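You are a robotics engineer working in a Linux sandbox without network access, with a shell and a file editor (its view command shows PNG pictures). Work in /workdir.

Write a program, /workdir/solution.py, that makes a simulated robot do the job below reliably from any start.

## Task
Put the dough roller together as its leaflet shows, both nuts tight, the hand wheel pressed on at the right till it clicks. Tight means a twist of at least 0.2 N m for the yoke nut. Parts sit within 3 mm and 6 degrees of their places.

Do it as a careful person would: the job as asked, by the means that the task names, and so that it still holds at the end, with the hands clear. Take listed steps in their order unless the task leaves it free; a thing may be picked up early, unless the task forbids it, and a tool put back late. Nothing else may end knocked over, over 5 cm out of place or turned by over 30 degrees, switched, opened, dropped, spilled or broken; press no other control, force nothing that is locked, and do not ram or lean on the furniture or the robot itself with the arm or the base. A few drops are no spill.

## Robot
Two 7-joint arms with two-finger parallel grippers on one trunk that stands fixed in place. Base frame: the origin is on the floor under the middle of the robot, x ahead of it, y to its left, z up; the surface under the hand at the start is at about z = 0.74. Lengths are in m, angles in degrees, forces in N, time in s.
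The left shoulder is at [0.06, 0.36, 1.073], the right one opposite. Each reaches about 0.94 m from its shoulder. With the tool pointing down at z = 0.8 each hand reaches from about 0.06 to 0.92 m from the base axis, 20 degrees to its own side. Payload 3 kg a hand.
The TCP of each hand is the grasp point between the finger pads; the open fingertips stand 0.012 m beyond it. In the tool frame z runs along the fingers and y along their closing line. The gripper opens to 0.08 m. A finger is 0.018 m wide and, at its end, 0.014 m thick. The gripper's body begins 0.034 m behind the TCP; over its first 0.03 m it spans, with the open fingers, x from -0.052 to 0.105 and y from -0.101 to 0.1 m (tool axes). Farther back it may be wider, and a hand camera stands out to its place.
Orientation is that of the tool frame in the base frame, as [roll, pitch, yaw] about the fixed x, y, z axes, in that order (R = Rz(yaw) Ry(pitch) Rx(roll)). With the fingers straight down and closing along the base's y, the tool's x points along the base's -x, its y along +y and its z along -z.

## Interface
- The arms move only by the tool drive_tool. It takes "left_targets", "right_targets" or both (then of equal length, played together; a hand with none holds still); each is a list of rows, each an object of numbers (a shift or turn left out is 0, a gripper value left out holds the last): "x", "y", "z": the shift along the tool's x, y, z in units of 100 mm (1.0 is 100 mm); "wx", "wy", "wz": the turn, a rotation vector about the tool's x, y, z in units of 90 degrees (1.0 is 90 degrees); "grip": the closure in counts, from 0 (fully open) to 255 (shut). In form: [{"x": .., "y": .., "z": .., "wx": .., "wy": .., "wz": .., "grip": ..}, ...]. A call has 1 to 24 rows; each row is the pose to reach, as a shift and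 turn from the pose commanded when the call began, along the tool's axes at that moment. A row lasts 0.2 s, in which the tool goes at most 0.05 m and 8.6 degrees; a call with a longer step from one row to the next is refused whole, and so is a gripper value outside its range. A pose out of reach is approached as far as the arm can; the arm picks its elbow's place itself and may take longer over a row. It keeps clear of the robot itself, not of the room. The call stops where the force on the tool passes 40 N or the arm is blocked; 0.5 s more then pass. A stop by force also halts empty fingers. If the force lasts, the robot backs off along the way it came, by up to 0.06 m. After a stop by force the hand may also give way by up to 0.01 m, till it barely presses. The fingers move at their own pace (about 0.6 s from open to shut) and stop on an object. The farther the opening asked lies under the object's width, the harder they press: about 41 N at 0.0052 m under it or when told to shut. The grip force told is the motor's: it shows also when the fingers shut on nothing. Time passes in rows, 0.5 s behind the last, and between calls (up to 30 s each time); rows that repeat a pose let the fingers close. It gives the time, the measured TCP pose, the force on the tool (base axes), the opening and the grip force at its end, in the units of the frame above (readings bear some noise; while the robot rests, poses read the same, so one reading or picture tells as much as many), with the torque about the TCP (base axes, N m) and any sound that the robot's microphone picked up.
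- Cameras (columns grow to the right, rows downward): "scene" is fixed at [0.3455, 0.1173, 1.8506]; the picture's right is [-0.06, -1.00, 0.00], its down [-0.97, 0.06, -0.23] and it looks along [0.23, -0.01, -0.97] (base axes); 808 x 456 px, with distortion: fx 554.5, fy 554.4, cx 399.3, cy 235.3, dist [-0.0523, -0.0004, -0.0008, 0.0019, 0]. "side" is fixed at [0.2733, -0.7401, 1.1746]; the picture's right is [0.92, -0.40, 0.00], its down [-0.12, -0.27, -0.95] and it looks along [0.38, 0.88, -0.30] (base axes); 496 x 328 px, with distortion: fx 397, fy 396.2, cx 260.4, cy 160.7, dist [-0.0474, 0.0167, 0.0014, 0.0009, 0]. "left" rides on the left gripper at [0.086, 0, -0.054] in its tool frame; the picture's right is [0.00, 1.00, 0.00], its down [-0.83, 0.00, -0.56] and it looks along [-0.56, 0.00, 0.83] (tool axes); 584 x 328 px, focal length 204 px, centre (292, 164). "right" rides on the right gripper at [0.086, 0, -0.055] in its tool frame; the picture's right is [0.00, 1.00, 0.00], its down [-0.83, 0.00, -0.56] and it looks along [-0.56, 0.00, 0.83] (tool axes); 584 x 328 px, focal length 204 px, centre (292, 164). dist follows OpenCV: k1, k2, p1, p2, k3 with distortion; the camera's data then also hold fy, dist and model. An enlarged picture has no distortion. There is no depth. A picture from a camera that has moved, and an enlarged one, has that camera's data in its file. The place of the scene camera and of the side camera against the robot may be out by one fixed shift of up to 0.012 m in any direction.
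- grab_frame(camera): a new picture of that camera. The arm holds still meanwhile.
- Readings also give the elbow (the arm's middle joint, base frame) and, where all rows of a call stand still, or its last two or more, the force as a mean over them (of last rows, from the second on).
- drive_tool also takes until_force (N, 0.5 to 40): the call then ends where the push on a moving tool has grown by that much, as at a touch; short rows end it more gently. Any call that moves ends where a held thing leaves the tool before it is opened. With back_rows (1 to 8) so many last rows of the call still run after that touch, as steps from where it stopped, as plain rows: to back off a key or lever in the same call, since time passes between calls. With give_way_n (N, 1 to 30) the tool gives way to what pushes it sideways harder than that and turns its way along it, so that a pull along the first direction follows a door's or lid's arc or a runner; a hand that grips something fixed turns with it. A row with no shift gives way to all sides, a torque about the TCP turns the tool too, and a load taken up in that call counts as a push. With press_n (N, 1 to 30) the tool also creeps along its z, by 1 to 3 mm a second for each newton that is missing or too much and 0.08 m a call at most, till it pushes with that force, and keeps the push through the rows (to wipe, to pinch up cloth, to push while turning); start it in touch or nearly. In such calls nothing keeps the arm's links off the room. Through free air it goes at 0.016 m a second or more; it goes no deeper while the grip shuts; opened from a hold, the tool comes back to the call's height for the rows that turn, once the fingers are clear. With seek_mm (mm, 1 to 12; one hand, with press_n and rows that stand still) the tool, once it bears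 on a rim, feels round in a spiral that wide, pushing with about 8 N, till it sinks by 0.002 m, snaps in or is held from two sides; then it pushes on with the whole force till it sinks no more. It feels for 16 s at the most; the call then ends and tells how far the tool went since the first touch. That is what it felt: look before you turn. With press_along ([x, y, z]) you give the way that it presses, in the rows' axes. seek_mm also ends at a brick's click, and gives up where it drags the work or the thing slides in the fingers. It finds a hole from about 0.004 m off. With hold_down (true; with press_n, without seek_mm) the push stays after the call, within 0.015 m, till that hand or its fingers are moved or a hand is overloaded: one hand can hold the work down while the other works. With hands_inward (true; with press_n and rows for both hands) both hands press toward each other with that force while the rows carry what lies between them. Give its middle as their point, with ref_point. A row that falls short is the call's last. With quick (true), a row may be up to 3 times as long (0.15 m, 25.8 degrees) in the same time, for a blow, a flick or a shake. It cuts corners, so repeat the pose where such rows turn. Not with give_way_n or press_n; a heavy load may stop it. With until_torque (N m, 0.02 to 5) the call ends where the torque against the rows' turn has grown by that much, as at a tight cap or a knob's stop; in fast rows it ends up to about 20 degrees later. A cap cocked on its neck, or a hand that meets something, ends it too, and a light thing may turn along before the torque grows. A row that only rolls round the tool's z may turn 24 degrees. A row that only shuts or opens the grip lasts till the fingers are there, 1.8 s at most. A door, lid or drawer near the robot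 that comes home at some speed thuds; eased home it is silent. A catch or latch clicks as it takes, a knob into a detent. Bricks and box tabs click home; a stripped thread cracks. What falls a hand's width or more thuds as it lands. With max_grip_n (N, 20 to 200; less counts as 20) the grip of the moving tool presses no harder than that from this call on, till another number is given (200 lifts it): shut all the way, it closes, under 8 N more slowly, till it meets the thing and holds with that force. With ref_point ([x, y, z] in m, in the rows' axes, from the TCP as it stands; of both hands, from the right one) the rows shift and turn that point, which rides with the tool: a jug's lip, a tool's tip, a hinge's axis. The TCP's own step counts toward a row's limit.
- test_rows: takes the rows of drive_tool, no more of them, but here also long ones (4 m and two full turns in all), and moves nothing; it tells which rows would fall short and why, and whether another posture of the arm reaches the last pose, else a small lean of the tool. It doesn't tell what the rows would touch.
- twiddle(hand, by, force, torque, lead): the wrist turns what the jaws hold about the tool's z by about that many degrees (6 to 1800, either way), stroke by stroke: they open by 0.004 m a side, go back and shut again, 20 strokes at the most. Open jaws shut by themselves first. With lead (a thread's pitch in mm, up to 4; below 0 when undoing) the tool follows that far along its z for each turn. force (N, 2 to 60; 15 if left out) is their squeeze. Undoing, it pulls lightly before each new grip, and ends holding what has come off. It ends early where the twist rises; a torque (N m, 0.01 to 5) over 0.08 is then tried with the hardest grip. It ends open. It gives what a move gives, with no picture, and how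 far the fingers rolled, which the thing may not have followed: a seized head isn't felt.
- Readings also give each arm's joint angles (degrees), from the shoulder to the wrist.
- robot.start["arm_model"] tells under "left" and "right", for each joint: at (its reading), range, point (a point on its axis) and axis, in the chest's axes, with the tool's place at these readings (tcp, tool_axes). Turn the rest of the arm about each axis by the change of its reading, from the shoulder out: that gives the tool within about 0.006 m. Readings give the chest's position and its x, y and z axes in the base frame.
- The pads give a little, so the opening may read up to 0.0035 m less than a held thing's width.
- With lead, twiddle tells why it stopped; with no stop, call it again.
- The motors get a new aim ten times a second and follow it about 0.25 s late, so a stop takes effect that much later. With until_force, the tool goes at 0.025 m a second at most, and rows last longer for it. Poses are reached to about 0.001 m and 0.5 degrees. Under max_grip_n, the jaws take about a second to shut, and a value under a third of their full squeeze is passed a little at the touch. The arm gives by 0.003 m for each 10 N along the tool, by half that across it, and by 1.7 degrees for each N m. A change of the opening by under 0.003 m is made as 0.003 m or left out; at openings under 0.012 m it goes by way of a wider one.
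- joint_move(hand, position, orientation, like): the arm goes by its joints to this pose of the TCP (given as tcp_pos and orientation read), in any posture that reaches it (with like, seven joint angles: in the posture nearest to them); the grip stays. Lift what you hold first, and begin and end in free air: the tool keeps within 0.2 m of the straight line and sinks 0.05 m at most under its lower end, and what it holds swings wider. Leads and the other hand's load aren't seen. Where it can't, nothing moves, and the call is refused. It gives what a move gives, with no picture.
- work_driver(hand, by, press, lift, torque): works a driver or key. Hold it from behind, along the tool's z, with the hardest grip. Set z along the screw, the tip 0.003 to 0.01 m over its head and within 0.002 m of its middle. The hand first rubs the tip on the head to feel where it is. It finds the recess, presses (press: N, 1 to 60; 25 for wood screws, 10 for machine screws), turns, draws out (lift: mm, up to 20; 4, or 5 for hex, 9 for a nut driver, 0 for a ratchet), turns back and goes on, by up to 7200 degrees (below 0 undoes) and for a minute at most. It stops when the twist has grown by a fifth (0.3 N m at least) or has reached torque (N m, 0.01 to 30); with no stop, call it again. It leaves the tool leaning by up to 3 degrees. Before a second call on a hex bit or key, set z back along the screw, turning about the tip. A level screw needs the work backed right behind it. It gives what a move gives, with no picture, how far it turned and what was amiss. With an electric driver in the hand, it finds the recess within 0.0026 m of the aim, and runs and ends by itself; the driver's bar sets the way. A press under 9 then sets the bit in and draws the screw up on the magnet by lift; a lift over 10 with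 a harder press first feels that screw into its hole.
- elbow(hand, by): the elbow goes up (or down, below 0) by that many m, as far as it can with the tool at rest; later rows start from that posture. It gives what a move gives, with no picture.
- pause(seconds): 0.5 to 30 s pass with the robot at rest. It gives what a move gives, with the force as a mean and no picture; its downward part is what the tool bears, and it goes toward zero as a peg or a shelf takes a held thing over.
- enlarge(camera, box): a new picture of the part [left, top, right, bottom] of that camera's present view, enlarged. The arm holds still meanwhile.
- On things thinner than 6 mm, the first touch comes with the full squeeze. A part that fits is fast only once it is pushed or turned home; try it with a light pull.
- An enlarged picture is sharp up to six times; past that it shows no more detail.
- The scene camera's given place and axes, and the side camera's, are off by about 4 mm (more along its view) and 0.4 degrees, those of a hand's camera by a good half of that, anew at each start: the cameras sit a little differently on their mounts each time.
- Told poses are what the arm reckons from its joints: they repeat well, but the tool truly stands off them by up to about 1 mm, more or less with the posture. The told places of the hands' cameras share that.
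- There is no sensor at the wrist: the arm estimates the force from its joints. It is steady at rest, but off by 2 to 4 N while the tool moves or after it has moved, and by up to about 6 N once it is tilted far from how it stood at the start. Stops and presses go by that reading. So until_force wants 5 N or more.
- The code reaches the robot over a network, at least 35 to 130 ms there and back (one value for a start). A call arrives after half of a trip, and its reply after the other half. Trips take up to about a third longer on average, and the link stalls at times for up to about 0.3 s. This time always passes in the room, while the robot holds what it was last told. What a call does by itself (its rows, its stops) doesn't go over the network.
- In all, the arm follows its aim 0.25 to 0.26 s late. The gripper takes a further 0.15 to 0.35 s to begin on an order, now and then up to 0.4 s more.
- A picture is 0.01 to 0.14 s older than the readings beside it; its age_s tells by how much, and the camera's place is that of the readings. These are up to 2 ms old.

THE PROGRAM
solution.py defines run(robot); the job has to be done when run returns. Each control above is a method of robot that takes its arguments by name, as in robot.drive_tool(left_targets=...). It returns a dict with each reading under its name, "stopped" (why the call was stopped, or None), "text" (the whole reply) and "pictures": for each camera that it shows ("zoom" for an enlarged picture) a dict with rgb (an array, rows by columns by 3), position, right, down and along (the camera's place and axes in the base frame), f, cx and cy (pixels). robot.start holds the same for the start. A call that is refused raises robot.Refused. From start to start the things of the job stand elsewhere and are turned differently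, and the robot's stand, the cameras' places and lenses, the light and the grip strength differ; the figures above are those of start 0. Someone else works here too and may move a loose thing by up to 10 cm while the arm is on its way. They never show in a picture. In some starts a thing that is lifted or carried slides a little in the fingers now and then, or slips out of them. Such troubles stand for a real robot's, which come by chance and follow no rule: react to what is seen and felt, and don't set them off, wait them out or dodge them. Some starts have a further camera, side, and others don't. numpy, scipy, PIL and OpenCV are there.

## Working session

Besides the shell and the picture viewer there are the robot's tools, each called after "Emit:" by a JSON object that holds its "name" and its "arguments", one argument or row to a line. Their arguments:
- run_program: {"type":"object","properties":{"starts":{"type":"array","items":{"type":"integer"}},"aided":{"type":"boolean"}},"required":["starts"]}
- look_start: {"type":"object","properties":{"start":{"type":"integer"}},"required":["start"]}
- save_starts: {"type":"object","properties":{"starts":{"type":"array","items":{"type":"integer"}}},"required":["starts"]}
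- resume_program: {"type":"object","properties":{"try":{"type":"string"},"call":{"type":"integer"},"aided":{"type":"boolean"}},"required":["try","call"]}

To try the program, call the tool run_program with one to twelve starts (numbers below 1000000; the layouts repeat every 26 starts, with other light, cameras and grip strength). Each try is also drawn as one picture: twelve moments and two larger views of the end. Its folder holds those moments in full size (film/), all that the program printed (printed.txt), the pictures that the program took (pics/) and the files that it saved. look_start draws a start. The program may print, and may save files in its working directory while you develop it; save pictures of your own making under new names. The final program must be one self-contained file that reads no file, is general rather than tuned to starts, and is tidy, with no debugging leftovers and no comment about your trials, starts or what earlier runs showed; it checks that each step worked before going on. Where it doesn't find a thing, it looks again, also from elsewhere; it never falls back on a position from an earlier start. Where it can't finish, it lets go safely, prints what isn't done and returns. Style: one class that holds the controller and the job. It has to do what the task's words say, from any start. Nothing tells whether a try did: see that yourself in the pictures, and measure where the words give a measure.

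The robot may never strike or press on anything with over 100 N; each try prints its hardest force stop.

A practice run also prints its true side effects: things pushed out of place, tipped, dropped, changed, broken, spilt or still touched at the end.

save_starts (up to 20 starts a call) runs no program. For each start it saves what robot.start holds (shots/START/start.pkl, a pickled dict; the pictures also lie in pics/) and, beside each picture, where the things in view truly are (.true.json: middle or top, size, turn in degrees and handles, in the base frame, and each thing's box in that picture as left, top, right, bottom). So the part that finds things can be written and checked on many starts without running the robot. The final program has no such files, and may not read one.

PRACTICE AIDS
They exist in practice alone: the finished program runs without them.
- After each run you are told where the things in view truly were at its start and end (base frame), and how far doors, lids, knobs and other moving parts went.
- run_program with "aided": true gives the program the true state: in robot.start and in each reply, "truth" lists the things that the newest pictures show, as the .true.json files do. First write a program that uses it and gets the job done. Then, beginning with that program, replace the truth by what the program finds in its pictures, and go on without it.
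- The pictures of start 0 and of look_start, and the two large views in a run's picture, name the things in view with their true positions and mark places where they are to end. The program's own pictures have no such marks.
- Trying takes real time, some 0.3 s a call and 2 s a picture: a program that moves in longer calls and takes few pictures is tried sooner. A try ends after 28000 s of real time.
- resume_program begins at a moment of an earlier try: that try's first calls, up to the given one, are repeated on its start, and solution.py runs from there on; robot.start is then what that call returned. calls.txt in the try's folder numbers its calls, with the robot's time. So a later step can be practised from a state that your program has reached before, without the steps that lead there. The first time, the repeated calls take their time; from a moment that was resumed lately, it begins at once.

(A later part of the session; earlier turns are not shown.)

```bash
cd /workdir; cat src/d_parts.py
```

```text
# ---------------------------------------------------------------------------------------- parts
# A grasp is the tool's pose in the part's frame, the width between the pads, a cost, and whether
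# the part can be fitted with it or only be moved about.

LEANS = (0, -8, 8, -16, 16, -24, 24, -32, 32)


def pinches(width, closing, leans, backs=(0,), places=(SAME,), cost=0.0, fits=True):
    """Grasps that close along the part's x or y, leaning about that line, either way round."""
    across = turn(Z, 90) if closing is X else SAME
    return [(place @ across @ turn(Y, lean) @ shift(z=back) @ turn(Z, flip) @ DOWN, width, cost + 0.15 * rank, fits)
            for place in places for lean in leans for rank, back in enumerate(backs) for flip in (0, 180)]


def grasp_set(grasps, play=0.0, lifts=True):
    """With `play` the part may turn in the fingers, which then shut by so much more."""
    tools, widths, costs, fits = (np.array([grasp[k] for grasp in grasps]) for k in range(4))
    return Record(tools=tools.reshape(-1, 4, 4), widths=widths, costs=costs, fits=fits.astype(bool),
                  play=play, lifts=lifts)


def block_grasps(height):
    """By the flat faces, best near an end; across the flanges a block can only be moved about."""
    rise = height / 2 - 9
    around = np.arange(-180, 180, 7.5)
    return [*pinches(24, X, np.arange(-30, 31, 7.5), (9,), [shift(z=rise)]),
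            *pinches(24, X, np.arange(150, 211, 7.5), (9,), [shift(z=-rise)]),
            *pinches(24, X, around, (5, 9), cost=0.5), *pinches(34, Y, around, (5, 9), cost=0.5, fits=False)]


def roller_grasps():
    """Near the middle, as a roller droops out of the fingers otherwise."""
    grasps = []
    for x, (back, cost) in product((0, -12, 12, -24, 24, -32, 32), ((2, 0), (7, 0.3), (9, 2))):
        places = [shift(x) @ turn(X, roll) for roll in (0, -6, 6, -12, 12, -18, 18, -21, 21, -24, 24)]
        grasps += pinches(36, Y, LEANS, (back,), places, cost + (x / 16) ** 2, fits=abs(x) < 30)
    return grasps


def drag_grasps(what):
    """Toward an end, for pulling a roller along its axis."""
    ends = [(way * x, width) for way in (-1, 1) for x, width in ((38, 36), (53, 36), (72, 12), (82, 12))]
    if what is DRIVE:
        ends.append((99, 10))
    grasps = []
    for x, width in ends:
        places = [shift(x) @ turn(X, roll) for roll in range(-28, 29, 4)]
        grasps += pinches(width, Y, range(-35, 36, 7), (4, 8, 10), places, fits=False)
    return grasp_set(grasps, play=2, lifts=False)


def rough_grasps(what, where):
    """From above in any direction, for shifting a small part that cannot be taken by its faces."""
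    points = apply(where, corners(what.shape.bounds))
    places = [shift(*where[:2, 3], points[:, 2].max() - 6) @ turn(Z, yaw) for yaw in range(0, 180, 12)]
    widths = [np.ptp(points @ place[:3, 1]) for place in places]
    grasps = []
    for place, width in zip(places, widths):
        if width < 64 and what.shape.radius < 40:
            cost = (width - min(widths)) / 10
            grasps += pinches(width, Y, (*LEANS, -40, 40), (2, 8, 11), [inv(where) @ place], cost, fits=False)
    return grasp_set(grasps, play=max(widths) - np.ptp(what.shape.bounds, axis=0).min())


def yoke_grasps():
    faces = [SAME, turn(Y, 180)]
    return [*pinches(60, Y, np.arange(-60, 61, 7.5), (8, 10, 12), faces), *pinches(20, X, LEANS, (8, 10), faces, 0.5)]


def nut_grasps():
    """An upright hand holds best and makes the longest strokes; a leaning one reaches nearer and farther."""
    sides = [turn(Z, angle) for angle in range(0, 180, 20)]
    return [grasp for lean in (0, -12, 12, -24, 24)
            for grasp in pinches(28, Y, (lean,), (8, 10.5), sides, 1.5 * abs(lean / 12) ** 3)]


def chute_grasps():
    return [*pinches(14, X, LEANS, (9.3, 11, 12.5), [shift(x, y) for x in (-52, 52) for y in (0, -9, 9, -16, 16)]),
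            *pinches(56, Y, LEANS, (7.5, 10), [shift(x) for x in (-50, 50)], 0.5, fits=False)]


def wheel_grasps():
    """By the handle, or by the faces of the rim with the fingers pointing at the hub or past it."""
    handles = [shift(22, 35) @ turn(X, side + roll) for side in (0, 180) for roll in range(-45, 46, 15)]
    rims = [turn(X, angle) @ shift(z=37) for angle in range(0, 360, 10)]
    return [*pinches(11, Y, range(-56, 57, 8), (5, 8), handles),
            *pinches(15, X, range(-40, 41, 20), (3,), rims, fits=False)]


def hub_pushes():
    """Tool poses, from the middle of the hub's face, with the edge of the shut fingertips on it."""
    return np.array([turn(X, roll) @ turn(Y, lean) @ shift(9, 0, 12) @ turn(Z, flip) @ DOWN
                     for roll in range(-40, 41, 10) for lean in range(10, 51, 5) for flip in (0, 180)])


def kind(name, body, seats=(), grasps=(), alike=(SAME,), rests=(SAME,), twins=(), tilts=((SAME, 0),),
         entry=0.0, way=Z, swing=(SAME,), stop=0, spin=None, fall=0, yellow=None):
    """What is known of a kind of thing.

    seats: its places on the frame. alike: turns with which it fits there as well. rests: the ways
    in which it can lie, the right way up first. twins: turns that hardly change its look. tilts:
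    how it may be held as it is laid down, with costs. entry: how far from its seat it meets its
    guides. way: the side from which it comes. swing: poses by its seat that it passes in the hand.
    stop: how far from its seat a thread or catch may hold it up. spin: the axis about which it is
    round. fall: how far it may slide down by itself. yellow: a shape with edges on its yellow paint.
    """
    return Record(name=name, shape=body, seats=seats, grasps=grasp_set(grasps), alike=alike, rests=rests, twins=twins,
                  tilts=tilts, entry=entry, way=way, swing=swing, stop=stop, spin=spin, fall=fall, yellow=yellow)


def both_sides(y, z):
    return [shift(x, y, z) for x in (-SLOT_X, SLOT_X)]


HALF_TURN = [SAME, turn(Z, 180)]
ANY_HALF_TURN = [*HALF_TURN, turn(X, 180), turn(Y, 180)]
ROLLS = [turn(X, roll) for roll in (0, -6, 6, -12, 12, -18, 18)]
FACES = [SAME, turn(X, 180), turn(Y, 90), turn(Y, -90), turn(X, 90), turn(X, -90)]
TIPPING = [(SAME, 0), *((turn(axis, angle), abs(angle) / 6) for axis in (X, Y) for angle in (-15, -7.5, 7.5, 15))]
ROLLING = [(roll, 0) for roll in ROLLS]
TIPS = [turn(Z, angle) @ turn(X, 22) @ turn(Z, -angle) for angle in range(0, 360, 45)]
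# The slack of a fit: shifts across and along the vertical, then turns likewise.
PLANAR, FLAT, LOOSE = (3, 0, 0, 4), (3, 0.7, 0.4, 4), (3, 3, 6, 6)
DRIVE_Z = SLOT_Z + BEARING_H
PRESSURE_Z = DRIVE_Z + SPACER_H
FIRST_TURN = 40  # the turn with which a nut takes its thread

BOARD = kind("board", board_shape())
LEAFLET = kind("leaflet", leaflet_shape())
LEAFLET_ZONE = leaflet_shape(100)
FRAME = kind("frame", frame_shape(), twins=[turn(Z, 180)])
TOWERS, CHOCKS = (shape(boxes=body.boxes[1:], rods=body.rods) for body in (FRAME.shape, BOARD.shape))
BEARING = kind("bearing", block_shape(BEARING_H, (1,)), both_sides(0, SLOT_Z + BEARING_H / 2), block_grasps(BEARING_H),
               alike=HALF_TURN, rests=FACES, twins=[turn(X, 180)], tilts=TIPPING, entry=PILLAR_Z - SLOT_Z, fall=42)
DRIVE = kind("drive roller", roller_shape(stub=True), [shift(z=DRIVE_Z)], roller_grasps(),
             alike=ROLLS, twins=[turn(Z, 180)], tilts=ROLLING, entry=PILLAR_Z - DRIVE_Z + 6, spin=X, fall=4)
SPACER = kind("spacer", block_shape(SPACER_H, (-1, 1)), both_sides(0, DRIVE_Z + SPACER_H / 2), block_grasps(SPACER_H),
              alike=ANY_HALF_TURN, rests=FACES, tilts=TIPPING, entry=PILLAR_Z - DRIVE_Z, fall=12)
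PRESSURE = kind("pressure roller", roller_shape(stub=False), [shift(z=PRESSURE_Z)], roller_grasps(),
                alike=[roll @ flip for roll in ROLLS for flip in HALF_TURN], tilts=ROLLING, entry=18, spin=X)
YOKE = kind("yoke", yoke_shape(), both_sides(0, PILLAR_Z + YOKE_H / 2), yoke_grasps(),
            alike=ANY_HALF_TURN, rests=FACES[:4], tilts=TIPPING, entry=STUD_Z - PILLAR_Z)
NUT = kind("nut", nut_shape(), both_sides(PIN_Y, PILLAR_Z + YOKE_H + NUT_H / 2), nut_grasps(),
           alike=[turn(Z, angle) for angle in range(0, 360, 20)], entry=STUD_Z - PILLAR_Z - YOKE_H,
           swing=[turn(Z, -FIRST_TURN * share) for share in (0, 0.5, 1)], stop=8.8, spin=Z)
CHUTE = kind("chute", chute_shape(), [shift(0, y, POST_Z + CHUTE_H / 2) for y in (-POST_Y, POST_Y)], chute_grasps(),
             alike=HALF_TURN, twins=[turn(X, 180)], entry=POST_PIN_Z - POST_Z, fall=3)
WHEEL = kind("hand wheel", wheel_shape(), [shift(STUB_START - HUB_X, 0, DRIVE_Z)], wheel_grasps(),
             alike=[turn(X, side + angle) for side in (0, 180) for angle in range(-30, 31, 5)],
             rests=[SAME, turn(Y, -90)],
             twins=[flip @ turn(X, angle) for flip in HALF_TURN for angle in range(0, 360, 9)],
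             entry=STUB_END - STUB_START, way=X, swing=[shift(x) for x in (0, 12, 24)], stop=10, yellow=handle_shape())

STEPS = [BEARING, DRIVE, SPACER, PRESSURE, YOKE, NUT, CHUTE, WHEEL]
BY_SIZE = [DRIVE, PRESSURE, CHUTE, WHEEL, YOKE, SPACER, BEARING, NUT]
# Where the board's chocks and cradle hold a part, in the board's own frame.
RACKS = {DRIVE.name: (-275, 120, 20), PRESSURE.name: (-275, 50, 20), WHEEL.name: (336, 101, 40)}


def part(what, where):
    """A part on the table; `seat` is its pose on the frame once it is there."""
    return Record(kind=what, where=where, seat=None)


def height_range(body, where):
    """The lowest and highest z of a body."""
    heights = [apply(where, corners(box))[:, 2] for box in body.boxes]
    for start, axis, radius, length in body.rods:
        ends = apply(where, [start, start + length * AXES[axis]])[:, 2]
        swell = radius * np.sqrt(excess(1, where[2, axis] ** 2))
        heights += [ends - swell, ends + swell]
    heights = np.concatenate(heights)
    return heights.min(), heights.max()


def resting(body, axes, place, level):
    """The pose with these axes at this place that just touches a level surface."""
    where = pose((*place[:2], 0), axes[:3, :3])
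    return shift(z=level - height_range(body, where)[0]) @ where


def misturn(what, where):
    """The angle by which a part lying so has to be tipped to be the right way up."""
    return np.degrees(np.arccos(np.clip(max((where @ alike)[2, 2] for alike in what.alike), -1, 1)))


def rest_of(what, where):
    """The way of lying that a pose is nearest to."""
    return max(what.rests, key=lambda rest: rest[2, :3] @ where[2, :3])


def better_rests(item):
    """The ways of lying that are clearly nearer to the right way up."""
    return [rest for rest in item.kind.rests if misturn(item.kind, rest) < misturn(item.kind, item.where) - 45]


def settled(what, where, level):
    """How a part that is let go in this pose comes to lie on a level surface; the wheel is only ever parked."""
    if what is WHEEL:
        return where
    rest = rest_of(what, where)
    return resting(what.shape, turn(Z, heading((where @ inv(rest))[:2, 0])) @ rest, where[:2, 3], level)


def lyings(what, place, level, grain, tips=(SAME,)):
    """The ways in which a part can lie at a place, leaving out those that look alike."""
    faces = {tuple(abs(rest[2, :3]).round()): rest for rest in reversed(what.rests)}.values()
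    yaws = np.arange(0, 1 if what is NUT else 180, np.degrees(3 * grain / what.shape.radius))
    return [resting(what.shape, tip @ turn(Z, yaw) @ face, place, level)
            for tip, face, yaw in product(tips, faces, yaws)]


def grounded(picture, what, where, level_at):
    """Slide a pose along the line of sight till the part rests on what is under it."""
    if what.spin is X:
        where = where @ turn(X, -np.degrees(np.arctan2(where[2, 1], where[2, 2])))
    height = resting(what.shape, where, where[:2, 3], level_at(where[:3, 3]))[2, 3]
    return pose(on_level(picture, project(picture, where[:3, 3])[0], height), where[:3, :3])


def best_twin(pictures, seen, slack, others):
    """Decide between a sighting and the turns of it that look much the same."""
    twins = [sighting(pictures, seen.kind, seen.where @ twin, others) for twin in seen.kind.twins]
    guesses = [twin.where for twin in sorted(twins, key=lambda twin: -twin.evidence)[:2]]
    return refit(pictures, seen.kind, [seen.where, *guesses], slack, others, (1.5, 0.8))


def afar(picture, where):
    """From so far off, height and tilt can hardly be told."""
    return norm(picture.view[:3, 3] - where[:3, 3]) > 600


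def lies_flat(what, where):
    return rest_of(what, where)[2, :3] @ where[2, :3] > 0.998


def recognise(picture, what, rough, level_at, others):
    """Work out how a part lies, flat or else tipped, that is thought to be near a rough pose."""
    grain, place, far, sightings = max(0.9, what.shape.radius / 45), rough[:3, 3], afar(picture, rough), []
    for tips, slack in (([SAME], PLANAR if far else FLAT), (TIPS, LOOSE)):
        matches = scan(picture, what.shape, lyings(what, place, level_at(place), grain, tips), 20, grain)
        guesses = [grounded(picture, what, guess, level_at) for guess in (rough, *distinct(matches, 8, 2.5))]
        sightings.append(best_twin([picture], refit([picture], what, guesses, slack, others), slack, others))
        if sightings[0].share > (0.2 if far and what.shape.radius > 50 else 0.6):
            break
    seen = clearly_better(sightings[0], sightings[-1])
    if far:
        seen.where = grounded(picture, what, seen.where, level_at)
    return seen


def convincing(picture, seen):
    """Enough of the part shows, only spacers are blue, and the drive roller has its stub."""
    if seen.kind is DRIVE:
        return seen.share > 0.27 and seen.evidence > max(40, sighting([picture], PRESSURE, seen.where).evidence)
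    if seen.share < (0.22 if seen.evidence > 80 else 0.36):
        return False
    rim = edge_pixels(picture, seen.kind.shape, seen.where)[0]
    red, _, blue = np.median(colours(picture, 0.7 * rim + 0.3 * seen.where[:3, 3]), axis=0)
    return seen.kind not in (BEARING, SPACER) or (blue > red) == (seen.kind is SPACER)
```

```bash
cd /workdir; cat src/f4_work.py
```

```text
    # -- handling

    def locate(self, camera, item):
        """Measure a part that is thought to lie in front of a camera; False if it is not there."""
        what, others = item.kind, self.sight_blocks(item)
        picture = self.picture(camera, item.where[:3, 3], what.shape.radius + 25)
        slack = (3, 0.7, 4, 4) if what is WHEEL else FLAT if lies_flat(what, item.where) else LOOSE
        if afar(picture, item.where):
            slack = PLANAR
        turned = [pose(item.where[:3, 3], (turn(Z, angle) @ item.where)[:3, :3]) for angle in (0, -8, 8)]
        matches = scan(picture, what.shape, turned, 12, max(0.9, what.shape.radius / 60))
        seen = refit([picture], what, [item.where, *distinct(matches, 3, 2.5)], slack, others)
        shows = seen.share > 0.2 and seen.evidence > min(30, 0.6 * what.shape.radius)
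        unmoved = shows and np.less(gap(seen.where, item.where), (4, 4)).all()
        if unmoved and slack is PLANAR:
            return True
        seen = clearly_better(best_twin([picture], seen, slack, others),
                              recognise(picture, what, item.where, self.level_at, others))
        if not (unmoved or convincing(picture, seen)):
            return False
        item.where = seen.where
        return True

    def forget(self, item):
        self.parts = [other for other in self.parts if other is not item]

    def review(self):
        """Look at everything again after something did not go as planned."""
        self.find_frame()
        for item in self.loose():
            if not self.locate(self.scene, item):
                self.forget(item)
        self.find_parts()
        self.mirages = []

    def inspect(self, what):
        """Look from close by at the loose parts of a kind for which no move was found."""
        self.setbacks = []
        for item in [item for item in self.loose() if item.kind is what]:
            for arm in islice(self.viewpoints(item.where[:3, 3], 250), 1):
                if not self.locate(arm, item):
                    self.forget(item)

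    def grips(self, move):
        """Whether the shut fingers stand as far apart as they should on the part."""
        return max(move.width - move.grasps.play - 3.5, 4) < self.width(move.arm) < move.width + 1.5

    def take(self, move):
        """Grasp a part from above and lift it; False if the fingers did not find it as they should."""
        arm, item = move.arm, move.item
        tool = item.where @ move.grasp
        self.drive(arm, [backed_off(tool, HOVER - 20)])
        if self.feel(arm, tool, 5) < 3 and not self.flipped(arm):
            self.grip(arm, 0)
            if self.grips(move):
                miss = (inv(tool) @ self.tool(arm))[:3, 3]
                arm.holds, arm.grasp, arm.width = item, move.grasp @ pose(miss * (1, 0, 1)), self.width(arm)
                if not move.grasps.lifts or self.feel(arm, shift(z=30) @ self.tool(arm), 5, 16) < 10:
                    return self.holding(arm)
                self.feel(arm, tool)
                arm.holds = None
            self.grip(arm, move.opening)
        self.drive(arm, [backed_off(self.tool(arm), HOVER)], 20)
        return False

    def holding(self, arm):
        """Whether the part is still between the fingers; one that slipped out is forgotten."""
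        if arm.holds and self.width(arm) < 0.4 * arm.width:
            self.forget(arm.holds)
            arm.holds = None
        return bool(arm.holds)

    def let_go(self, arm, opened=False):
        """Open the fingers a little, unless they are open, and raise the hand."""
        if not opened:
            self.grip(arm, self.width(arm) + RELEASE + 1)
        arm.holds = None
        self.drive(arm, [backed_off(self.tool(arm), HOVER)], 20)

    def set_down(self, move):
        """Lay the held part on the board, or drag it there."""
        arm, item = move.arm, move.item
        if not move.grasps.lifts:
            self.feel(arm, move.goal @ arm.grasp, 4, 20)
        elif not (self.travel(arm, shift(z=45) @ move.goal @ arm.grasp) and self.holding(arm)):
            return False
        else:
            self.sight_held(arm)
            if self.feel(arm, shift(z=-2) @ move.goal @ arm.grasp, 3, 7) > 12:
                return False
        if not self.holding(arm):
            return False
        item.where = settled(item.kind, self.held_pose(arm), self.board[2, 3])
        self.let_go(arm)
        return self.locate(arm, item)

    def sight_held(self, arm):
        """Measure the held part, which may have slid or swivelled between the pads; give the picture if it shows."""
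        what, tool, others = arm.holds.kind, self.tool(arm), self.bodies()
        held, axes = self.held_pose(arm), tool[:3, [2, 0, 1]]
        picture = self.picture(arm, held[:3, 3] - Z * 8, what.shape.radius + 18)
        slid = [tool @ shift(x, 0, z) @ turn(Y, angle) @ inv(arm.grasp)
                for x, z, angle in product((0, -5, 5), (0, 5, 10, -5), (0, -9, 9))]
        wobble = 2 if what is WHEEL else 0.4
        seen = clearly_better(refit([picture], what, [held], (0.7, 0.5, wobble, 1.5), others, axes=axes),
                              refit([picture], what, slid, (2, 0.5, 2 * wobble, 4), others, axes=axes))
        if seen.share > 0.2:
            arm.grasp = inv(seen.where) @ tool
            return picture
        return None

    def sight(self, arm):
        """Measure the held part and the frame in the same pictures; False if either does not show."""
        close = self.sight_held(arm) if self.holding(arm) else None
        if close is None:
            return False
        held = arm.holds.kind.shape, self.held_pose(arm)
        return self.follow_frame([close, self.picture(arm)], [*self.bodies()[1:], held])

    def follow_frame(self, pictures, others):
        """Fit the frame, which may have been nudged, in a hand camera's pictures; False if it is gone."""
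        seen = refit(pictures, FRAME, [self.frame], (1.5, 0.7, 0.1, 0.3), others)
        nudged = refit(pictures, FRAME, [self.frame], (5, 0.7, 0.1, 2.5), others, (10, 5, 3, 1.5, 0.8))
        if nudged.evidence > 50:
            seen = clearly_better(seen, nudged)
        if seen.share > 0.2 and seen.evidence > 10:
            self.frame = seen.where
        return seen.share > 0.2 or seen.evidence > -15

    def on_way(self, move, distance, offset=(0, 0, 0)):
        """The part's pose this far short of its seat."""
        return self.frame @ pose(move.item.kind.way * distance + offset) @ move.seat

    def insert(self, move):
        """Line the held part up with its guides and slide it in as far as it goes lightly."""
        arm, what = move.arm, move.item.kind
        clear = excess(STUD_Z + 8, height_range(what.shape, move.seat)[0])
        above = shift(z=clear) @ self.on_way(move, 28 if what is WHEEL else 0)
        if not (self.travel(arm, above @ arm.grasp) and self.sight(arm)):
            return False
        depth, jams = move.lift or -1.0, 0
        for offset in OFFSETS @ (Y, np.cross(what.way, Y)):
            if self.feel(arm, self.on_way(move, what.entry + 6) @ arm.grasp, 5) > 3 or not self.sight(arm):
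                break
            self.drive(arm, [self.on_way(move, what.entry + 3, offset) @ arm.grasp])
            left = self.feel(arm, self.on_way(move, max(depth, what.entry - 7), offset) @ arm.grasp, 2)
            if left < 3 and depth < what.entry - 7:
                self.feel(arm, self.on_way(move, depth, offset) @ arm.grasp, 3)
            short = gap(self.frame @ move.seat, self.held_pose(arm))[0]
            entered = short < max(depth + 3, what.stop) and self.holding(arm)
            if entered and (what is not NUT or self.start_thread(move)):
                return True
            self.drive(arm, [pose(self.frame[:3, :3] @ what.way * (what.entry + 6 - short)) @ self.tool(arm)], 10)
            jams += short < what.entry - 14
            if jams > 2 or not self.holding(arm):
                break
        return False

    def centre_nut(self, arm, height):
        """Aim the held nut upright at this height over the spot where the stud has put it."""
        attitude = turn(Z, heading((arm.aim @ inv(arm.grasp))[:2, 0]))
        self.drive(arm, [shift(*self.held_pose(arm)[:2, 3], height) @ attitude @ arm.grasp], settle=False)

    def spin(self, arm, angle, **options):
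        """Turn the hand clockwise about the axis of its nut; give the angle that it made."""
        nut = arm.aim @ inv(arm.grasp)
        self.drive(arm, [nut @ turn(Z, -angle * k / 8) @ arm.grasp for k in range(1, 9)], settle=False, **options)
        return angle / 2 - wrap(heading((inv(nut) @ arm.aim @ inv(arm.grasp))[:2, 0]) + angle / 2)

    def stroke_for(self, move):
        """The angle at which the longest free stroke round a nut begins, and its length."""
        arm, ground, angles = move.arm, self.ground(move.item), np.arange(-330, 331, 6)
        nut = pose(self.on_way(move, 0)[:3, 3], self.held_pose(arm)[:3, :3])
        tools = np.array([nut @ turn(Z, -angle) @ arm.grasp for angle in angles])
        rubs = [headroom(ground, apply(tool, PALM_SKIN))[1] < 1 for tool in tools]
        blocked = angles[np.isinf(strain(arm, tools, ground)) | rubs]
        first, last = blocked[blocked < 0].max(initial=-330), blocked[blocked > 0].min(initial=330)
        length = np.clip(last - first - 18, 40, STROKE)
        return (first + last - length) / 2, length

    def start_thread(self, move):
        """Turn a nut forward on its stud, and try with a light pull whether the thread took."""
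        arm = move.arm
        self.centre_nut(arm, min(self.held_pose(arm)[2, 3], self.on_way(move, THREAD_START)[2, 3]) - 1.5)
        self.spin(arm, FIRST_TURN, until_torque=0.4)
        height = self.held_pose(arm)[2, 3]
        self.centre_nut(arm, height + 4)
        return self.holding(arm) and self.held_pose(arm)[2, 3] < height + 1.2

    def screw(self, move):
        """Spin a nut down stroke by stroke till the twist holds up; the fingers end open.

        Friction in the wrist can end a stroke too, so an early stop has to come again and again.
        """
        arm, (back, stroke) = move.arm, self.stroke_for(move)
        top, bottom, lead, stops = self.held_pose(arm)[2, 3], self.on_way(move, 0)[2, 3], 0, 0
        for _ in range(int(360 * (THREAD_START / PITCH + 2) / stroke) + 6):
            self.centre_nut(arm, max(top - lead, bottom))
            self.grip(arm, 40)
            overdue = lead > THREAD_START + 0.3
            if stops >= (2 if overdue else 5):
                return True
            self.spin(arm, back)
            self.grip(arm, 0)
            if self.grips(move):
                back = -self.spin(arm, stroke, until_torque=SNUG if overdue else TIGHT)
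            if not self.grips(move):
                break
            lead -= back * PITCH / 360
            stops = stops + 1 if "torque" in (self.reading["stopped"] or "") else 0
        self.grip(arm, 40)
        return False

    def press(self, arm, most):
        """Push along the stub, a little harder each time, till the wheel clicks or so many N are reached."""
        way, rest = -self.frame[:3, 0], self.force(arm)
        for _ in range(24):
            if "snap" in self.sounds or (rest - self.force(arm)) @ way > most:
                break
            self.drive(arm, [pose(way * 1.3) @ arm.aim], settle=False)
        return "snap" in self.sounds

    def push_hub(self, item):
        """Press a wheel that hangs on the stub straight home with the shut fingertips."""
        ground, points = self.ground(), hand_points(0)
        out = excess(apply(inv(self.frame @ WHEEL.seats[0]), item.where[:3, 3])[0], 0)
        tools = self.frame @ WHEEL.seats[0] @ shift(out + RIM_X) @ hub_pushes()
        costs = [crowding(ground, apply(tool, points[points[:, 2] < -8]))[0] for tool in tools]
        costs = np.array([strain(arm, tools, ground) + costs for arm in self.arms])
        for side, index in np.transpose(np.unravel_index(costs.argsort(None)[:6], costs.shape)):
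            arm, start = self.arms[side], pose(self.frame[:3, 0] * 7) @ tools[index]
            if np.isfinite(costs[side, index]) and self.travel(arm, backed_off(start, HOVER), 0):
                if self.feel(arm, start, 5) < 3:
                    self.drive(arm, [pose(self.frame[:3, 0]) @ tools[index]], 3)
                    self.press(arm, 34)
                self.drive(arm, [start, backed_off(start, HOVER)], 15)
                break
        return "snap" in self.sounds

    def screw_again(self, move):
        """Take hold of a nut that is on its stud but not yet tight, and go on with it."""
        arm, tool = move.arm, move.item.where @ move.grasp
        there = self.travel(arm, backed_off(tool, HOVER), move.opening) and self.feel(arm, tool, 5) < 3
        tight = there and self.screw(move)
        self.drive(arm, [backed_off(self.tool(arm), HOVER)], 20)
        return tight

    def seat_views(self, move):
        """Cameras that see a seat: first the hand that is there, then, with the frame found anew, others."""
        yield move.arm
        self.find_frame()
        yield from islice(self.viewpoints(self.on_way(move, 0)[:3, 3], 220), 3)

    def check_seat(self, move, share):
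        """How far from its seat a part is, in the frame's axes; None if less than this share of it shows."""
        item, what = move.item, move.item.kind
        for arm in self.seat_views(move):
            picture = self.picture(arm, self.on_way(move, what.entry / 3)[:3, 3], what.shape.radius + 40)
            self.follow_frame([picture], [*self.bodies(item)[1:], (what.shape, self.on_way(move, 0))])
            guesses = [self.on_way(move, distance) for distance in np.arange(0, what.entry + 8, 3)]
            seen = refit([picture], what, guesses, (1, 1, 1.5, 1.5), self.bodies(item))
            if what is WHEEL:
                seen = best_twin([picture], seen, (1, 1, 1.5, 1.5), self.bodies(item))
            item.where = seen.where
            miss = apply(inv(self.frame), seen.where[:3, 3]) - move.seat[:3, 3]
            if seen.share > share and norm(miss) < SEATED or seen.share > 0.3 and what.stop:
                return miss
        return miss if seen.share > max(share, 0.3) else None

    def confirm(self, move, fast, share=0.2):
        """Check that a part sits; a nut or the wheel that is not yet fast is worked on again."""
        item, what = move.item, move.item.kind
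        for _ in range(4):
            miss = self.check_seat(move, share)
            if miss is None:
                self.forget(item)
            elif fast and norm(miss) < SEATED + (what is WHEEL):
                item.seat = move.seat
            elif what.stop and norm(np.cross(miss, what.way)) < 3.5:
                fast = self.push_hub(item) if what is WHEEL else self.screw_again(move)
                continue
            return item.seat is not None
        raise RuntimeError(f"the {what.name} does not go fast")

    def fasten(self, move):
        """Finish with a part that is in its guides, let go of it, and check that it sits."""
        what = move.item.kind
        fast = self.screw(move) if what is NUT else what is not WHEEL or self.press(move.arm, 20)
        self.let_go(move.arm, opened=what is NUT)
        return self.confirm(move, fast)

    def fell_in(self, move):
        """Whether a part that left the fingers too soon has come into its guides all the same."""
        if move.seat is None or gap(self.held_pose(move.arm), self.on_way(move, 0))[0] > 120:
            return False
        self.let_go(move.arm, opened=True)
        self.parts.append(move.item)
        return self.confirm(move, fast=not move.item.kind.stop, share=0.37)

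    def deliver(self, move):
        """Bring the held part to its goal; where that fails, look round and try another."""
        arm = move.arm
        for attempt in range(5):
            if move.seat is None and self.set_down(move):
                return True
            if move.seat is not None and self.insert(move):
                return self.fasten(move)
            if not self.holding(arm):
                return self.fell_in(move)
            self.review()
            move = self.plan_held(move, attempt)
        raise RuntimeError(f"the {arm.holds.kind.name} could not be put anywhere")

    def carry_out(self, move):
        """Look at a part from close by and make the move, unless it needs planning anew."""
        arm, item = move.arm, move.item
        planned = item.where @ move.grasp
        if not self.travel(arm, backed_off(planned, HOVER), move.opening):
            self.setbacks.append((arm, planned))
            return False
        if not self.locate(arm, item):
            self.forget(item)
            self.mirages.append((item.kind, item.where[:3, 3]))
            self.setbacks.append((arm, planned))
            return False
        tool = item.where @ move.grasp
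        way = hand_way(tool, move.width, move.opening - move.width)
        if np.greater(gap(planned, tool), (10, 12)).any() or headroom(self.ground(item), way)[0] < 0:
            return True
        if not self.take(move):
            self.setbacks.append((arm, tool))
            return False
        return self.deliver(move)

    # -- the leaflet's steps

    def to_do(self, what):
        """How many parts of a kind have still to be fitted."""
        return len(what.seats) - sum(item.kind is what and item.seat is not None for item in self.parts)

    def mount(self, what):
        """Put all parts of one kind on the frame."""
        dead_ends, self.sounds = 0, ""
        for _ in range(12 * len(what.seats)):
            move = self.plan([item for item in self.loose() if item.kind is what])
            dead_ends = 0 if move else dead_ends + 1
            if dead_ends > 3:
                break
            if not (move and self.carry_out(move)):
                self.review()
            if dead_ends > 1:
                self.inspect(what)
            if not self.to_do(what):
                return
        raise RuntimeError(f"a {what.name} could not be fitted")

    def withdraw(self):
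        """Lay what is still held back where it came from, and take the hands away."""
        for arm in self.arms:
            if self.holding(arm):
                self.go(arm, shift(z=45) @ arm.holds.where @ arm.grasp)
                self.feel(arm, shift(z=-2) @ arm.holds.where @ arm.grasp)
                self.let_go(arm)
        for arm in sorted(self.arms, key=lambda arm: -gap(self.tool(arm), arm.home)[0]):
            self.go(arm, arm.home)

    def run(self):
        """Find everything, fit the parts in the leaflet's order, and end with the hands clear."""
        try:
            for arm in self.arms:
                self.calibrate(arm)
            self.find_board()
            self.find_leaflet()
            self.find_frame()
            self.align_scene()
            self.find_parts()
            for what in STEPS:
                self.mount(what)
        except (RuntimeError, self.robot.Refused) as trouble:
            undone = ", ".join(f"{self.to_do(what)} x {what.name}" for what in filter(self.to_do, STEPS))
            print(f"Stopped: {trouble}. Not fitted: {undone}.")
        else:
            print("The dough roller is put together.")
        self.withdraw()


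def run(robot):
    DoughRollerJob(robot).run()
```

```bash
cd /workdir; cat src/f3_plan.py src/f2_find.py
```

```text
    # -- planning
    # A move is an arm, a part, a grasp with its opening, and the part's goal: a seat, or else a spot on the board.

    def pick_costs(self, grasps, where, ground):
        """For each arm the cost of each grasp on a part lying so, and the openings to come with."""
        tools = where @ grasps.tools
        strains = np.array([strain(arm, tools, ground) for arm in self.arms])
        costs, openings = np.full(len(tools), np.inf), np.zeros(len(tools))
        for index in np.flatnonzero(np.isfinite(strains).any(0)):
            width = grasps.widths[index]
            for room, penalty in ((16, 0), (10, 0.5), (6, 1.5)):
                if costs[index] > penalty:
                    cost = penalty + crowding(ground, hand_way(tools[index], width, room))[0]
                    costs[index], openings[index] = min((costs[index], openings[index]), (cost, width + room))
        return strains + costs + grasps.costs, openings

    def placings(self, what, grasps, targets, costs, ground):
        """The ways to bring a part to a target, the easiest first; `costs` are by arm and grasp.

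        A target holds poses of the part that differ only in place and heading, with their costs.
        """
        table = [np.empty((0, 5))]
        for number, target in enumerate(targets):
            above_board = lowest(target.poses[0] @ grasps.tools) > self.board[2, 3] + 1
            suited = above_board & (grasps.fits | (target.seat is None))
            for side, arm in enumerate(self.arms):
                usable = np.flatnonzero(np.isfinite(costs[side]) & suited)
                usable = usable[np.argsort(costs[side, usable])[:max(40, 60000 // len(target.poses))]]
                total = (target.costs[:, None] + costs[side, usable]
                         + strain(arm, target.poses[:, None] @ grasps.tools[usable], ground))
                spots, columns = np.nonzero(np.isfinite(total))
                labels = np.tile((number, side), (len(spots), 1))
                table.append(np.c_[total[spots, columns], labels, spots, usable[columns]])
        table = np.vstack(table)

        def surcharge(row):
            """The cost of a tight fit for the hand, of its moves at the seat, and of a glancing view of that."""
            number, side, spot, index = table[row, 1:].astype(int)
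            target, grasp, width = targets[number], grasps.tools[index], grasps.widths[index]
            arm, goal, seating = self.arms[side], target.poses[spot], target.seat is not None
            tools = goal @ np.array(what.swing if seating else [SAME]) @ grasp
            points = np.vstack([hand_way(tool, width, RELEASE) for tool in tools])
            cost, lift = crowding(ground, points, what.fall * seating)
            if np.isfinite(cost) and len(tools) > 1:
                strains = strain(arm, tools, ground)
                cost += strains.max() - strains[0]
            if np.isfinite(cost) and not arm.holds and touches(what.shape, apply(grasp, hand_points(width + 4)), 1.0):
                cost = np.inf
            glancing = excess((goal @ grasp @ arm.mount)[2, 2], -0.7) * 12 * seating
            return cost + glancing, Record(arm=arm, grasps=grasps, index=index, grasp=grasp, width=width,
                                           lift=lift, goal=goal, seat=target.seat)

        for cost, _, move in ranked(table[:, 0], surcharge):
            move.cost = cost
            yield move

    def moves(self, item, grasps, targets, ground, count):
        """Some different ways to take a part from where it lies to a target, the easiest first."""
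        costs, openings = self.pick_costs(grasps, item.where, ground)
        moves = list(islice(varied(self.placings(item.kind, grasps, targets, costs, ground)), count))
        for move in moves:
            move.item, move.opening = item, openings[move.index]
        return moves

    def seat_targets(self, what):
        """The free seats for a kind of part, with every turn in which it fits there."""
        taken = [item.seat[:3, 3] for item in self.parts if item.kind is what and item.seat is not None]
        return [Record(poses=np.array([self.frame @ seat @ alike]), costs=np.zeros(1), seat=seat @ alike)
                for seat in what.seats if all(norm(seat[:3, 3] - place) > 10 for place in taken)
                for alike in what.alike]

    def board_targets(self, what, rest, ground, avoid=0, berth=0):
        """Free spots on the board, `berth` away from `avoid`, at a cost for how the part goes on from there."""
        spots = apply(self.board, [(x, y, 0) for x in range(-340, 341, 40) for y in range(-135, 136, 30)])
        spots, yaws = [spot for spot in spots if norm(spot - avoid) > berth], range(0, 360, 30)
        disc = np.vstack([arc((0, 0, 0), 2, share, spacing=0.1)[:, :3] for share in np.linspace(0.1, 1, 10)])
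        clutter = [excess(-30, clearances(ground, spot + disc * 110)[-1]).mean() / 10 for spot in spots]
        places = np.array([pose(spot) @ turn(Z, yaw) for spot, yaw in product(spots, yaws)])
        flat = resting(what.shape, rest, (0, 0), 0)
        footprint = apply(flat, skin([what.shape.bounds + [[-8], [8]]], 9)) * (1, 1, 0)
        free = np.array([abs(clearances(ground, apply(place, footprint))).max() < 2 for place in places])
        if not free.any():
            return []
        lying = places[free] @ flat
        seatings = self.placings(what, what.grasps, self.seat_targets(what), np.tile(what.grasps.costs, (2, 1)), ground)
        easiest = {(move.arm.name, move.index): move for move in reversed(list(islice(seatings, 150)))}
        onward = [15 + misturn(what, rest) / 6 + norm(lying[:, :3, 3] - self.frame[:3, 3], axis=1) / 200]
        onward += [move.cost + strain(move.arm, lying @ move.grasp, ground)
                   for move in easiest.values() if lowest(flat @ move.grasp) > 1]
        costs = np.min(onward, axis=0) + np.repeat(clutter, len(yaws))[free]
        return [Record(poses=places[free] @ resting(what.shape, tilt @ rest, (0, 0), 0), costs=costs + cost, seat=None)
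                for tilt, cost in what.tilts]

    def parking_targets(self, ground):
        """Where the wheel stands still: in its cradle, or with the handle's weight against the frame's base."""
        places = [self.board @ pose(RACKS[WHEEL.name]) @ half for half in ANY_HALF_TURN]
        for yaw, flip in product(range(0, 360, 90), (SAME, turn(Y, 180))):
            length, depth = BASE_CORNER[1::-1] if yaw % 180 else BASE_CORNER[:2]
            places.append(self.frame @ turn(Z, yaw) @ shift(0, -depth - 31.5, 40) @ flip @ shift(length - 15))
        places = [place for place in places if abs(apply(inv(self.board), place[:3, 3])[1]) < 140]
        return [Record(poses=np.array([place @ turn(X, angle)]), costs=np.array([move.cost]), seat=None)
                for place in places
                for move in self.moves(part(WHEEL, place), WHEEL.grasps, self.seat_targets(WHEEL), ground, 1)
                for angle in (0, -15, 15)]

    def drag_targets(self, item, without):
        """Places along a roller's axis to which the way is free."""
        ground = height_map(self.board[:3, 3], self.board[2, 3], self.bodies(item, *without))
        points = np.vstack([arc((x, 0, 0), 0, 19 if abs(x) < 66 else 7, spacing=4)[:, :3] for x in range(-92, 113, 4)])
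        points = points[points[:, 2] > -14]
        poses = [item.where @ shift(x) for way in (-1, 1) for x in takewhile(
            lambda x: headroom(ground, apply(item.where @ shift(x), points))[1] > 0, way * np.arange(15, 76, 15))]
        return [Record(poses=np.array([where]), costs=np.zeros(1), seat=None) for where in poses]

    def relay_targets(self, what, rests, ground):
        """Where a part can be laid down in between; worked out once for each height map."""
        targets = []
        for rest in [SAME] if what is WHEEL else rests:
            key = what.name, rest.tobytes()
            if key not in ground.targets:
                ground.targets[key] = (self.parking_targets(ground) if what is WHEEL
                                       else self.board_targets(what, rest, ground))
            targets += ground.targets[key]
        return targets

    def effort(self, item, ground):
        """How hard it is to get a part to its seat in one move or in two, else how far off it lies."""
        what = item.kind
        for move in self.moves(item, what.grasps, self.seat_targets(what), ground, 1):
            return move.cost
        targets = self.relay_targets(what, better_rests(item) or what.rests[:1], ground)
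        for move in self.moves(item, what.grasps, targets, ground, 1):
            return 25 + move.cost
        return 25 + min(norm(item.where[:3, 3] - arm.shoulder) for arm in self.arms) / 3

    def shifts(self, item, without, ground):
        """Yield lists of moves: turning a part up, laying it elsewhere, and at last dragging or taking it anyhow."""
        what, same = item.kind, [rest_of(item.kind, item.where)]
        for rests in filter(None, (better_rests(item), same)):
            yield self.moves(item, what.grasps, self.relay_targets(what, rests, ground), ground, 6)
        if what.spin is X:
            grasps = drag_grasps(what)
            yield [move for target in self.drag_targets(item, without)
                   for move in self.moves(item, grasps, [target], ground, 2)]
        else:
            yield self.moves(item, rough_grasps(what, item.where), self.relay_targets(what, same, ground), ground, 6)

    def relay_moves(self, item, without=()):
        """Yield moves that leave a part better placed, the surer kinds of move first."""
        what, ground = item.kind, self.ground(item, *without)
        effort = self.effort(item, ground)
        for moves in self.shifts(item, without, ground):
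            for move in moves:
                move.onward = self.effort(part(what, settled(what, move.goal, self.board[2, 3])), ground)
            moves = [move for move in moves if move.onward < effort - 3]
            yield from sorted(moves, key=lambda move: move.cost + move.onward / 2)

    def seat_moves(self, item, without=()):
        return self.moves(item, item.kind.grasps, self.seat_targets(item.kind), self.ground(item, *without), 8)

    def clearing_moves(self, item):
        """Yield moves that take a loose neighbour away where that frees a part."""
        place = item.where[:3, 3]
        others = [other for other in self.loose() if other is not item and other.kind is not WHEEL]
        others = sorted(others, key=lambda other: norm(other.where[:3, 3] - place) - other.kind.shape.radius)[:4]
        for group in chain(combinations(others, 1), combinations(others[:3], 2)):
            if any(map(self.workable, chain(self.seat_moves(item, group), self.relay_moves(item, group)))):
                other, ground = group[0], self.ground(group[0])
                berth = max(170, norm(other.where[:3, 3] - place) + 50)
                targets = self.board_targets(other.kind, rest_of(other.kind, other.where), ground, place, berth)
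                for grasps in (other.kind.grasps, rough_grasps(other.kind, other.where)):
                    yield from self.moves(other, grasps, targets, ground, 3)

    def shunned(self, arm, tool):
        """Whether the arm has already failed at much the same pose."""
        return any(other is arm and np.less(gap(tool, failed), (6, 12)).all() for other, failed in self.setbacks)

    def workable(self, move):
        """Ask the robot whether the arm really gets to the part and on to its goal."""
        arm = move.arm
        pick, place = move.item.where @ move.grasp, shift(z=move.lift) @ move.goal @ move.grasp
        if self.shunned(arm, pick) or self.shunned(arm, place):
            return False
        self.make_way(arm)
        ground, points = self.ground(), hand_points(move.opening)
        there = route(arm, arm.aim, backed_off(pick, HOVER), ground, points)
        onward = route(arm, pick, shift(z=50) @ place, ground, points) if move.grasps.lifts else [pick]
        return self.in_reach(arm, [*thinned(there, 10), pick, *thinned(onward, 12), place])

    def plan(self, items):
        """The next move for one of the parts: to its seat if that is easy, else by way of the board."""
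        direct = sorted(chain(*map(self.seat_moves, items)), key=lambda move: move.cost)
        easy = [move for move in direct if move.cost < 12 or move.item.kind is WHEEL]
        moves = chain(easy, *map(self.relay_moves, items), direct[len(easy):], *map(self.clearing_moves, items))
        return next(filter(self.workable, moves), None)

    def plan_held(self, move, attempt):
        """A new goal for a part in the hand: a seat once more, then the board, or else where it came from."""
        arm, item, what, ground = move.arm, move.item, move.item.kind, self.ground()
        if attempt or move.seat is None:
            self.setbacks.append((arm, shift(z=move.lift) @ move.goal @ move.grasp))
        grasps = grasp_set([(arm.grasp, arm.width + 0.7, 0, True)])
        costs = np.array([[0 if other is arm else np.inf] for other in self.arms])
        again = move.seat is not None and attempt < (3 if what is WHEEL else 1)
        seats, spots = self.seat_targets(what) if again else [], self.relay_targets(what, what.rests, ground)
        for spot in spots:
            spot.poses = shift(z=2) @ spot.poses
        moves = chain(*(islice(self.placings(what, grasps, targets, costs, ground), 300) for targets in (seats, spots)))
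        changes = next((new for new in moves if not self.shunned(arm, shift(z=new.lift) @ new.goal @ new.grasp)),
                       Record(goal=item.where, seat=None))
        return Record(**{**vars(move), **vars(changes)})

    # -- finding things

    def calibrate(self, arm):
        """Find how a hand's camera sits on its mount, from the finger pads in its picture."""
        for backdrop in (None, *arm.perches[::3]):
            if backdrop is not None:
                self.travel(arm, backdrop)
            tool, pads = self.tool(arm), kind("pads", pad_shape(self.width(arm)))
            picture = self.picture(arm, tool[:3, 3], 60)
            told, picture.fingers, sightings = picture.view, (), []
            for offset in product((-4, 0, 4), (-4, 0, 4), (-8, -4, 0, 4, 8)):
                picture.view = told @ shift(*offset)
                fit([picture], pads.shape, tool, np.zeros((6, 6)), (), (4, 2, 1, 0.5), (4, 4, 6, 0, 0, 0.3))
                sightings.append(Record(**vars(sighting([picture], pads, tool)), view=picture.view))
            best = max(sightings, key=lambda seen: seen.evidence)
            if best.share > (0.5 if backdrop is None else 0.35):
                arm.trim = inv(tool @ arm.mount) @ best.view
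                return
        raise RuntimeError(f"the {arm.name} hand's camera does not show the fingers")

    def find_board(self):
        """The board's known size also tells how far off the scene camera is."""
        middle = self.board[:3, 3]
        for camera in self.outlooks(middle, 460):
            picture = self.picture(camera)
            told = picture.view
            guess = scan(picture, BOARD.shape, [self.board @ turn(Z, yaw) for yaw in range(-200, 20, 2)], 300, 6)[0][1]
            where = fit([picture], BOARD.shape, guess, np.diag((20, 20, 0, 0, 0, 3)), (), (20, 10, 5, 3),
                        np.multiply((0, 0, 12, 0.4, 0.4, 0), camera is self.scene))
            if sighting([picture], BOARD, where).share > 0.35:
                camera.trim = camera.trim @ inv(told) @ picture.view
                self.board = self.frame = where @ turn(Z, 0 if where[:2, 1] @ where[:2, 3] > 0 else 180)
                self.field = list(product(range(-420, 421, 60), range(-180, 221, 50), [0]))
                self.leaflet = LEAFLET_ZONE, self.board @ shift(0, BOARD_SIZE[1] / 2 + 5, -BOARD_SIZE[2])
                return
        raise RuntimeError("the board with the parts was not found")

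    def find_leaflet(self):
        """The leaflet is only in the way; while it is not found, the hands keep off all its ground."""
        guesses = [self.leaflet[1] @ shift(y=30) @ turn(Z, yaw) for yaw in range(-12, 13)]
        board = [(BOARD.shape, self.board)]
        for camera in self.outlooks(apply(self.board, (0, 130, 50))):
            picture = self.picture(camera, apply(self.board, (0, 260, 100)), 320)
            matches = scan(picture, LEAFLET.shape, guesses, 110, 3, board)
            seen = refit([picture], LEAFLET, distinct(matches, 3, 15, 4), (10, 0, 0, 2), board, (8, 4, 3))
            if seen.share > 0.2 and (inv(self.leaflet[1]) @ seen.where)[1, 3] > -5:
                self.leaflet = leaflet_shape(8), seen.where
                return

    def find_frame(self):
        """Find the frame where it was, or else anywhere on the board."""
        for camera in self.outlooks(self.frame[:3, 3]):
            picture = self.picture(camera, self.frame[:3, 3], 260)
            guesses = [self.frame @ turn(Z, yaw) for yaw in range(0, 180, 4)]
            match = scan(picture, FRAME.shape, guesses, 220, 3, [self.leaflet])[0]
            guesses = distinct([match, (0, self.frame)], 2, 15, 4)
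            seen = likeliest([self.measure_frame(camera, guess) for guess in guesses])
            if seen.share > 0.3:
                self.frame = seen.where
                return
        raise RuntimeError("the frame was not found")

    def measure_frame(self, camera, guess):
        """Fit the frame, with what is already on it, near a guessed pose."""
        picture = self.picture(camera, apply(guess, (0, 0, 60)), 150)
        slack = (4, 0 if camera is self.scene else 2, 0, 3)
        sightings = []
        for flip in HALF_TURN:
            guesses = [guess @ flip @ turn(Z, yaw) for yaw in range(-4, 5, 2)]
            rough = scan(picture, FRAME.shape, guesses, 25, 1.5)[0][1]
            seated = [(body, rough @ seat) for body, seat in self.fitted()]
            sightings.append(refit([picture], FRAME, [rough], slack, seated, (4, 2, 1, 0.8)))
        return min(sightings, key=lambda seen: gap(seen.where, self.frame)[1]) if seated else likeliest(sightings)

    def align_scene(self):
        """Correct the scene camera by where a hand's camera sees the frame."""
        for arm in islice(self.viewpoints(apply(self.frame, (0, 0, 65)), 270), 4):
            before, close = self.frame, self.measure_frame(arm, self.frame)
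            self.find_frame()
            if close.share > 0.4 and np.less(gap(before, self.frame), (2, 1)).all() and gap(before, close.where)[1] < 3:
                change = close.where @ inv(self.frame)
                self.scene.trim = inv(self.scene.mount) @ change @ self.scene.mount @ self.scene.trim
                self.frame, self.board = close.where, change @ self.board
                self.leaflet = self.leaflet[0], change @ self.leaflet[1]
                return
        raise RuntimeError("no hand's camera could see the frame")

    def level_at(self, place):
        """The height of what a part lying there rests on."""
        local = apply(inv(self.frame), place)
        if (abs(local[:2]) < BASE_CORNER[:2]).all():
            boxes = np.vstack([solids(*body) for body in [(FRAME.shape, SAME), *self.fitted()]]) - local
            low, high = boxes.min(1), boxes.max(1)
            under = (low[:, :2] < 8).all(1) & (high[:, :2] > -8).all(1) & (high[:, 2] < 0)
            return self.frame[2, 3] + (high[under, 2] + local[2]).max(initial=BASE_CORNER[2])
        local = apply(inv(self.board), place)
        if any((abs(local - RACKS[roller.name]) < (20, 8, 8)).all() for roller in (DRIVE, PRESSURE)):
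            return self.board[2, 3] + 2
        return self.board[2, 3] - (0 if (abs(local[:2]) < BOARD_SIZE[:2] / 2 + 2).all() else BOARD_SIZE[2])

    def missing(self, what):
        """How many parts of a kind have still to be found."""
        return len(what.seats) - sum(item.kind is what for item in self.parts)

    def leads(self, what, pictures, places, reach):
        """Yield rough poses in which a part of this kind may be, the likeliest first."""
        if what.name in RACKS:
            yield self.board @ pose(RACKS[what.name])
        known = [(TOWERS, self.frame), (CHOCKS, self.board), self.leaflet, *self.bodies()[1:]]
        grain, matches = max(1.5, what.shape.radius / 30), []
        for picture, place in zip(pictures, places):
            others = known if place[2] < self.frame[2, 3] + SLOT_Z else ()
            if others and what.shape.radius < 30:
                matches += busy_spots(picture, place + Z * 15, reach, others)
            else:
                matches += scan(picture, what.shape, lyings(what, place, place[2], grain), reach, grain, others)
        yield from distinct(sorted(matches, key=lambda match: -match[0]), 10, 20, 360)

    def search(self, camera, places, reach):
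        """Look round these places for the parts that are missing, the large ones first."""
        pictures = [self.picture(camera, place, reach + 60) for place in places]
        for what in filter(self.missing, BY_SIZE):
            sightings = []
            for rough in self.leads(what, pictures, places, reach):
                picture = self.picture(camera, rough[:3, 3], what.shape.radius + 30)
                seen = recognise(picture, what, rough, self.level_at, self.sight_blocks())
                if convincing(picture, seen) and not self.spoken_for(seen, sightings):
                    sightings.append(seen)
                if sum(seen.share > 0.45 or seen.evidence > 60 for seen in sightings) == self.missing(what):
                    break
            sightings.sort(key=lambda seen: -seen.share)
            self.parts += [part(what, seen.where) for seen in sightings[:self.missing(what)]]

    def spoken_for(self, seen, sightings):
        """Whether a place is taken by another part, or was found empty from close by."""
        place = seen.where[:3, 3]
        bodies = [*self.bodies()[1:], *((other.kind.shape, other.where) for other in sightings)]
        taken = any(norm(place - where[:3, 3]) < 15 or touches(body, apply(inv(where), [place]), 3)
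                    for body, where in bodies)
        return taken or any(what is seen.kind and norm(place - spot) < 5 for what, spot in self.mirages)

    def find_parts(self):
        """Search the board and the table round it; if need be from close by, and at last on top of the frame."""
        places = apply(self.board, list(product(range(-375, 376, 250), (-95, 140), [0])))
        self.clear_view()
        self.search(self.scene, places, 175)
        tops = [apply(self.frame, (x, 0, z)) for z in (PIN_Z, POST_Z) for x in (-SLOT_X, SLOT_X)]
        for place, reach in [*((place, 160) for place in places), *((place, 80) for place in tops)]:
            if not any(map(self.missing, STEPS)):
                return
            for arm in islice(self.viewpoints(place, 170 + reach), 1):
                self.search(arm, [place], reach)
```

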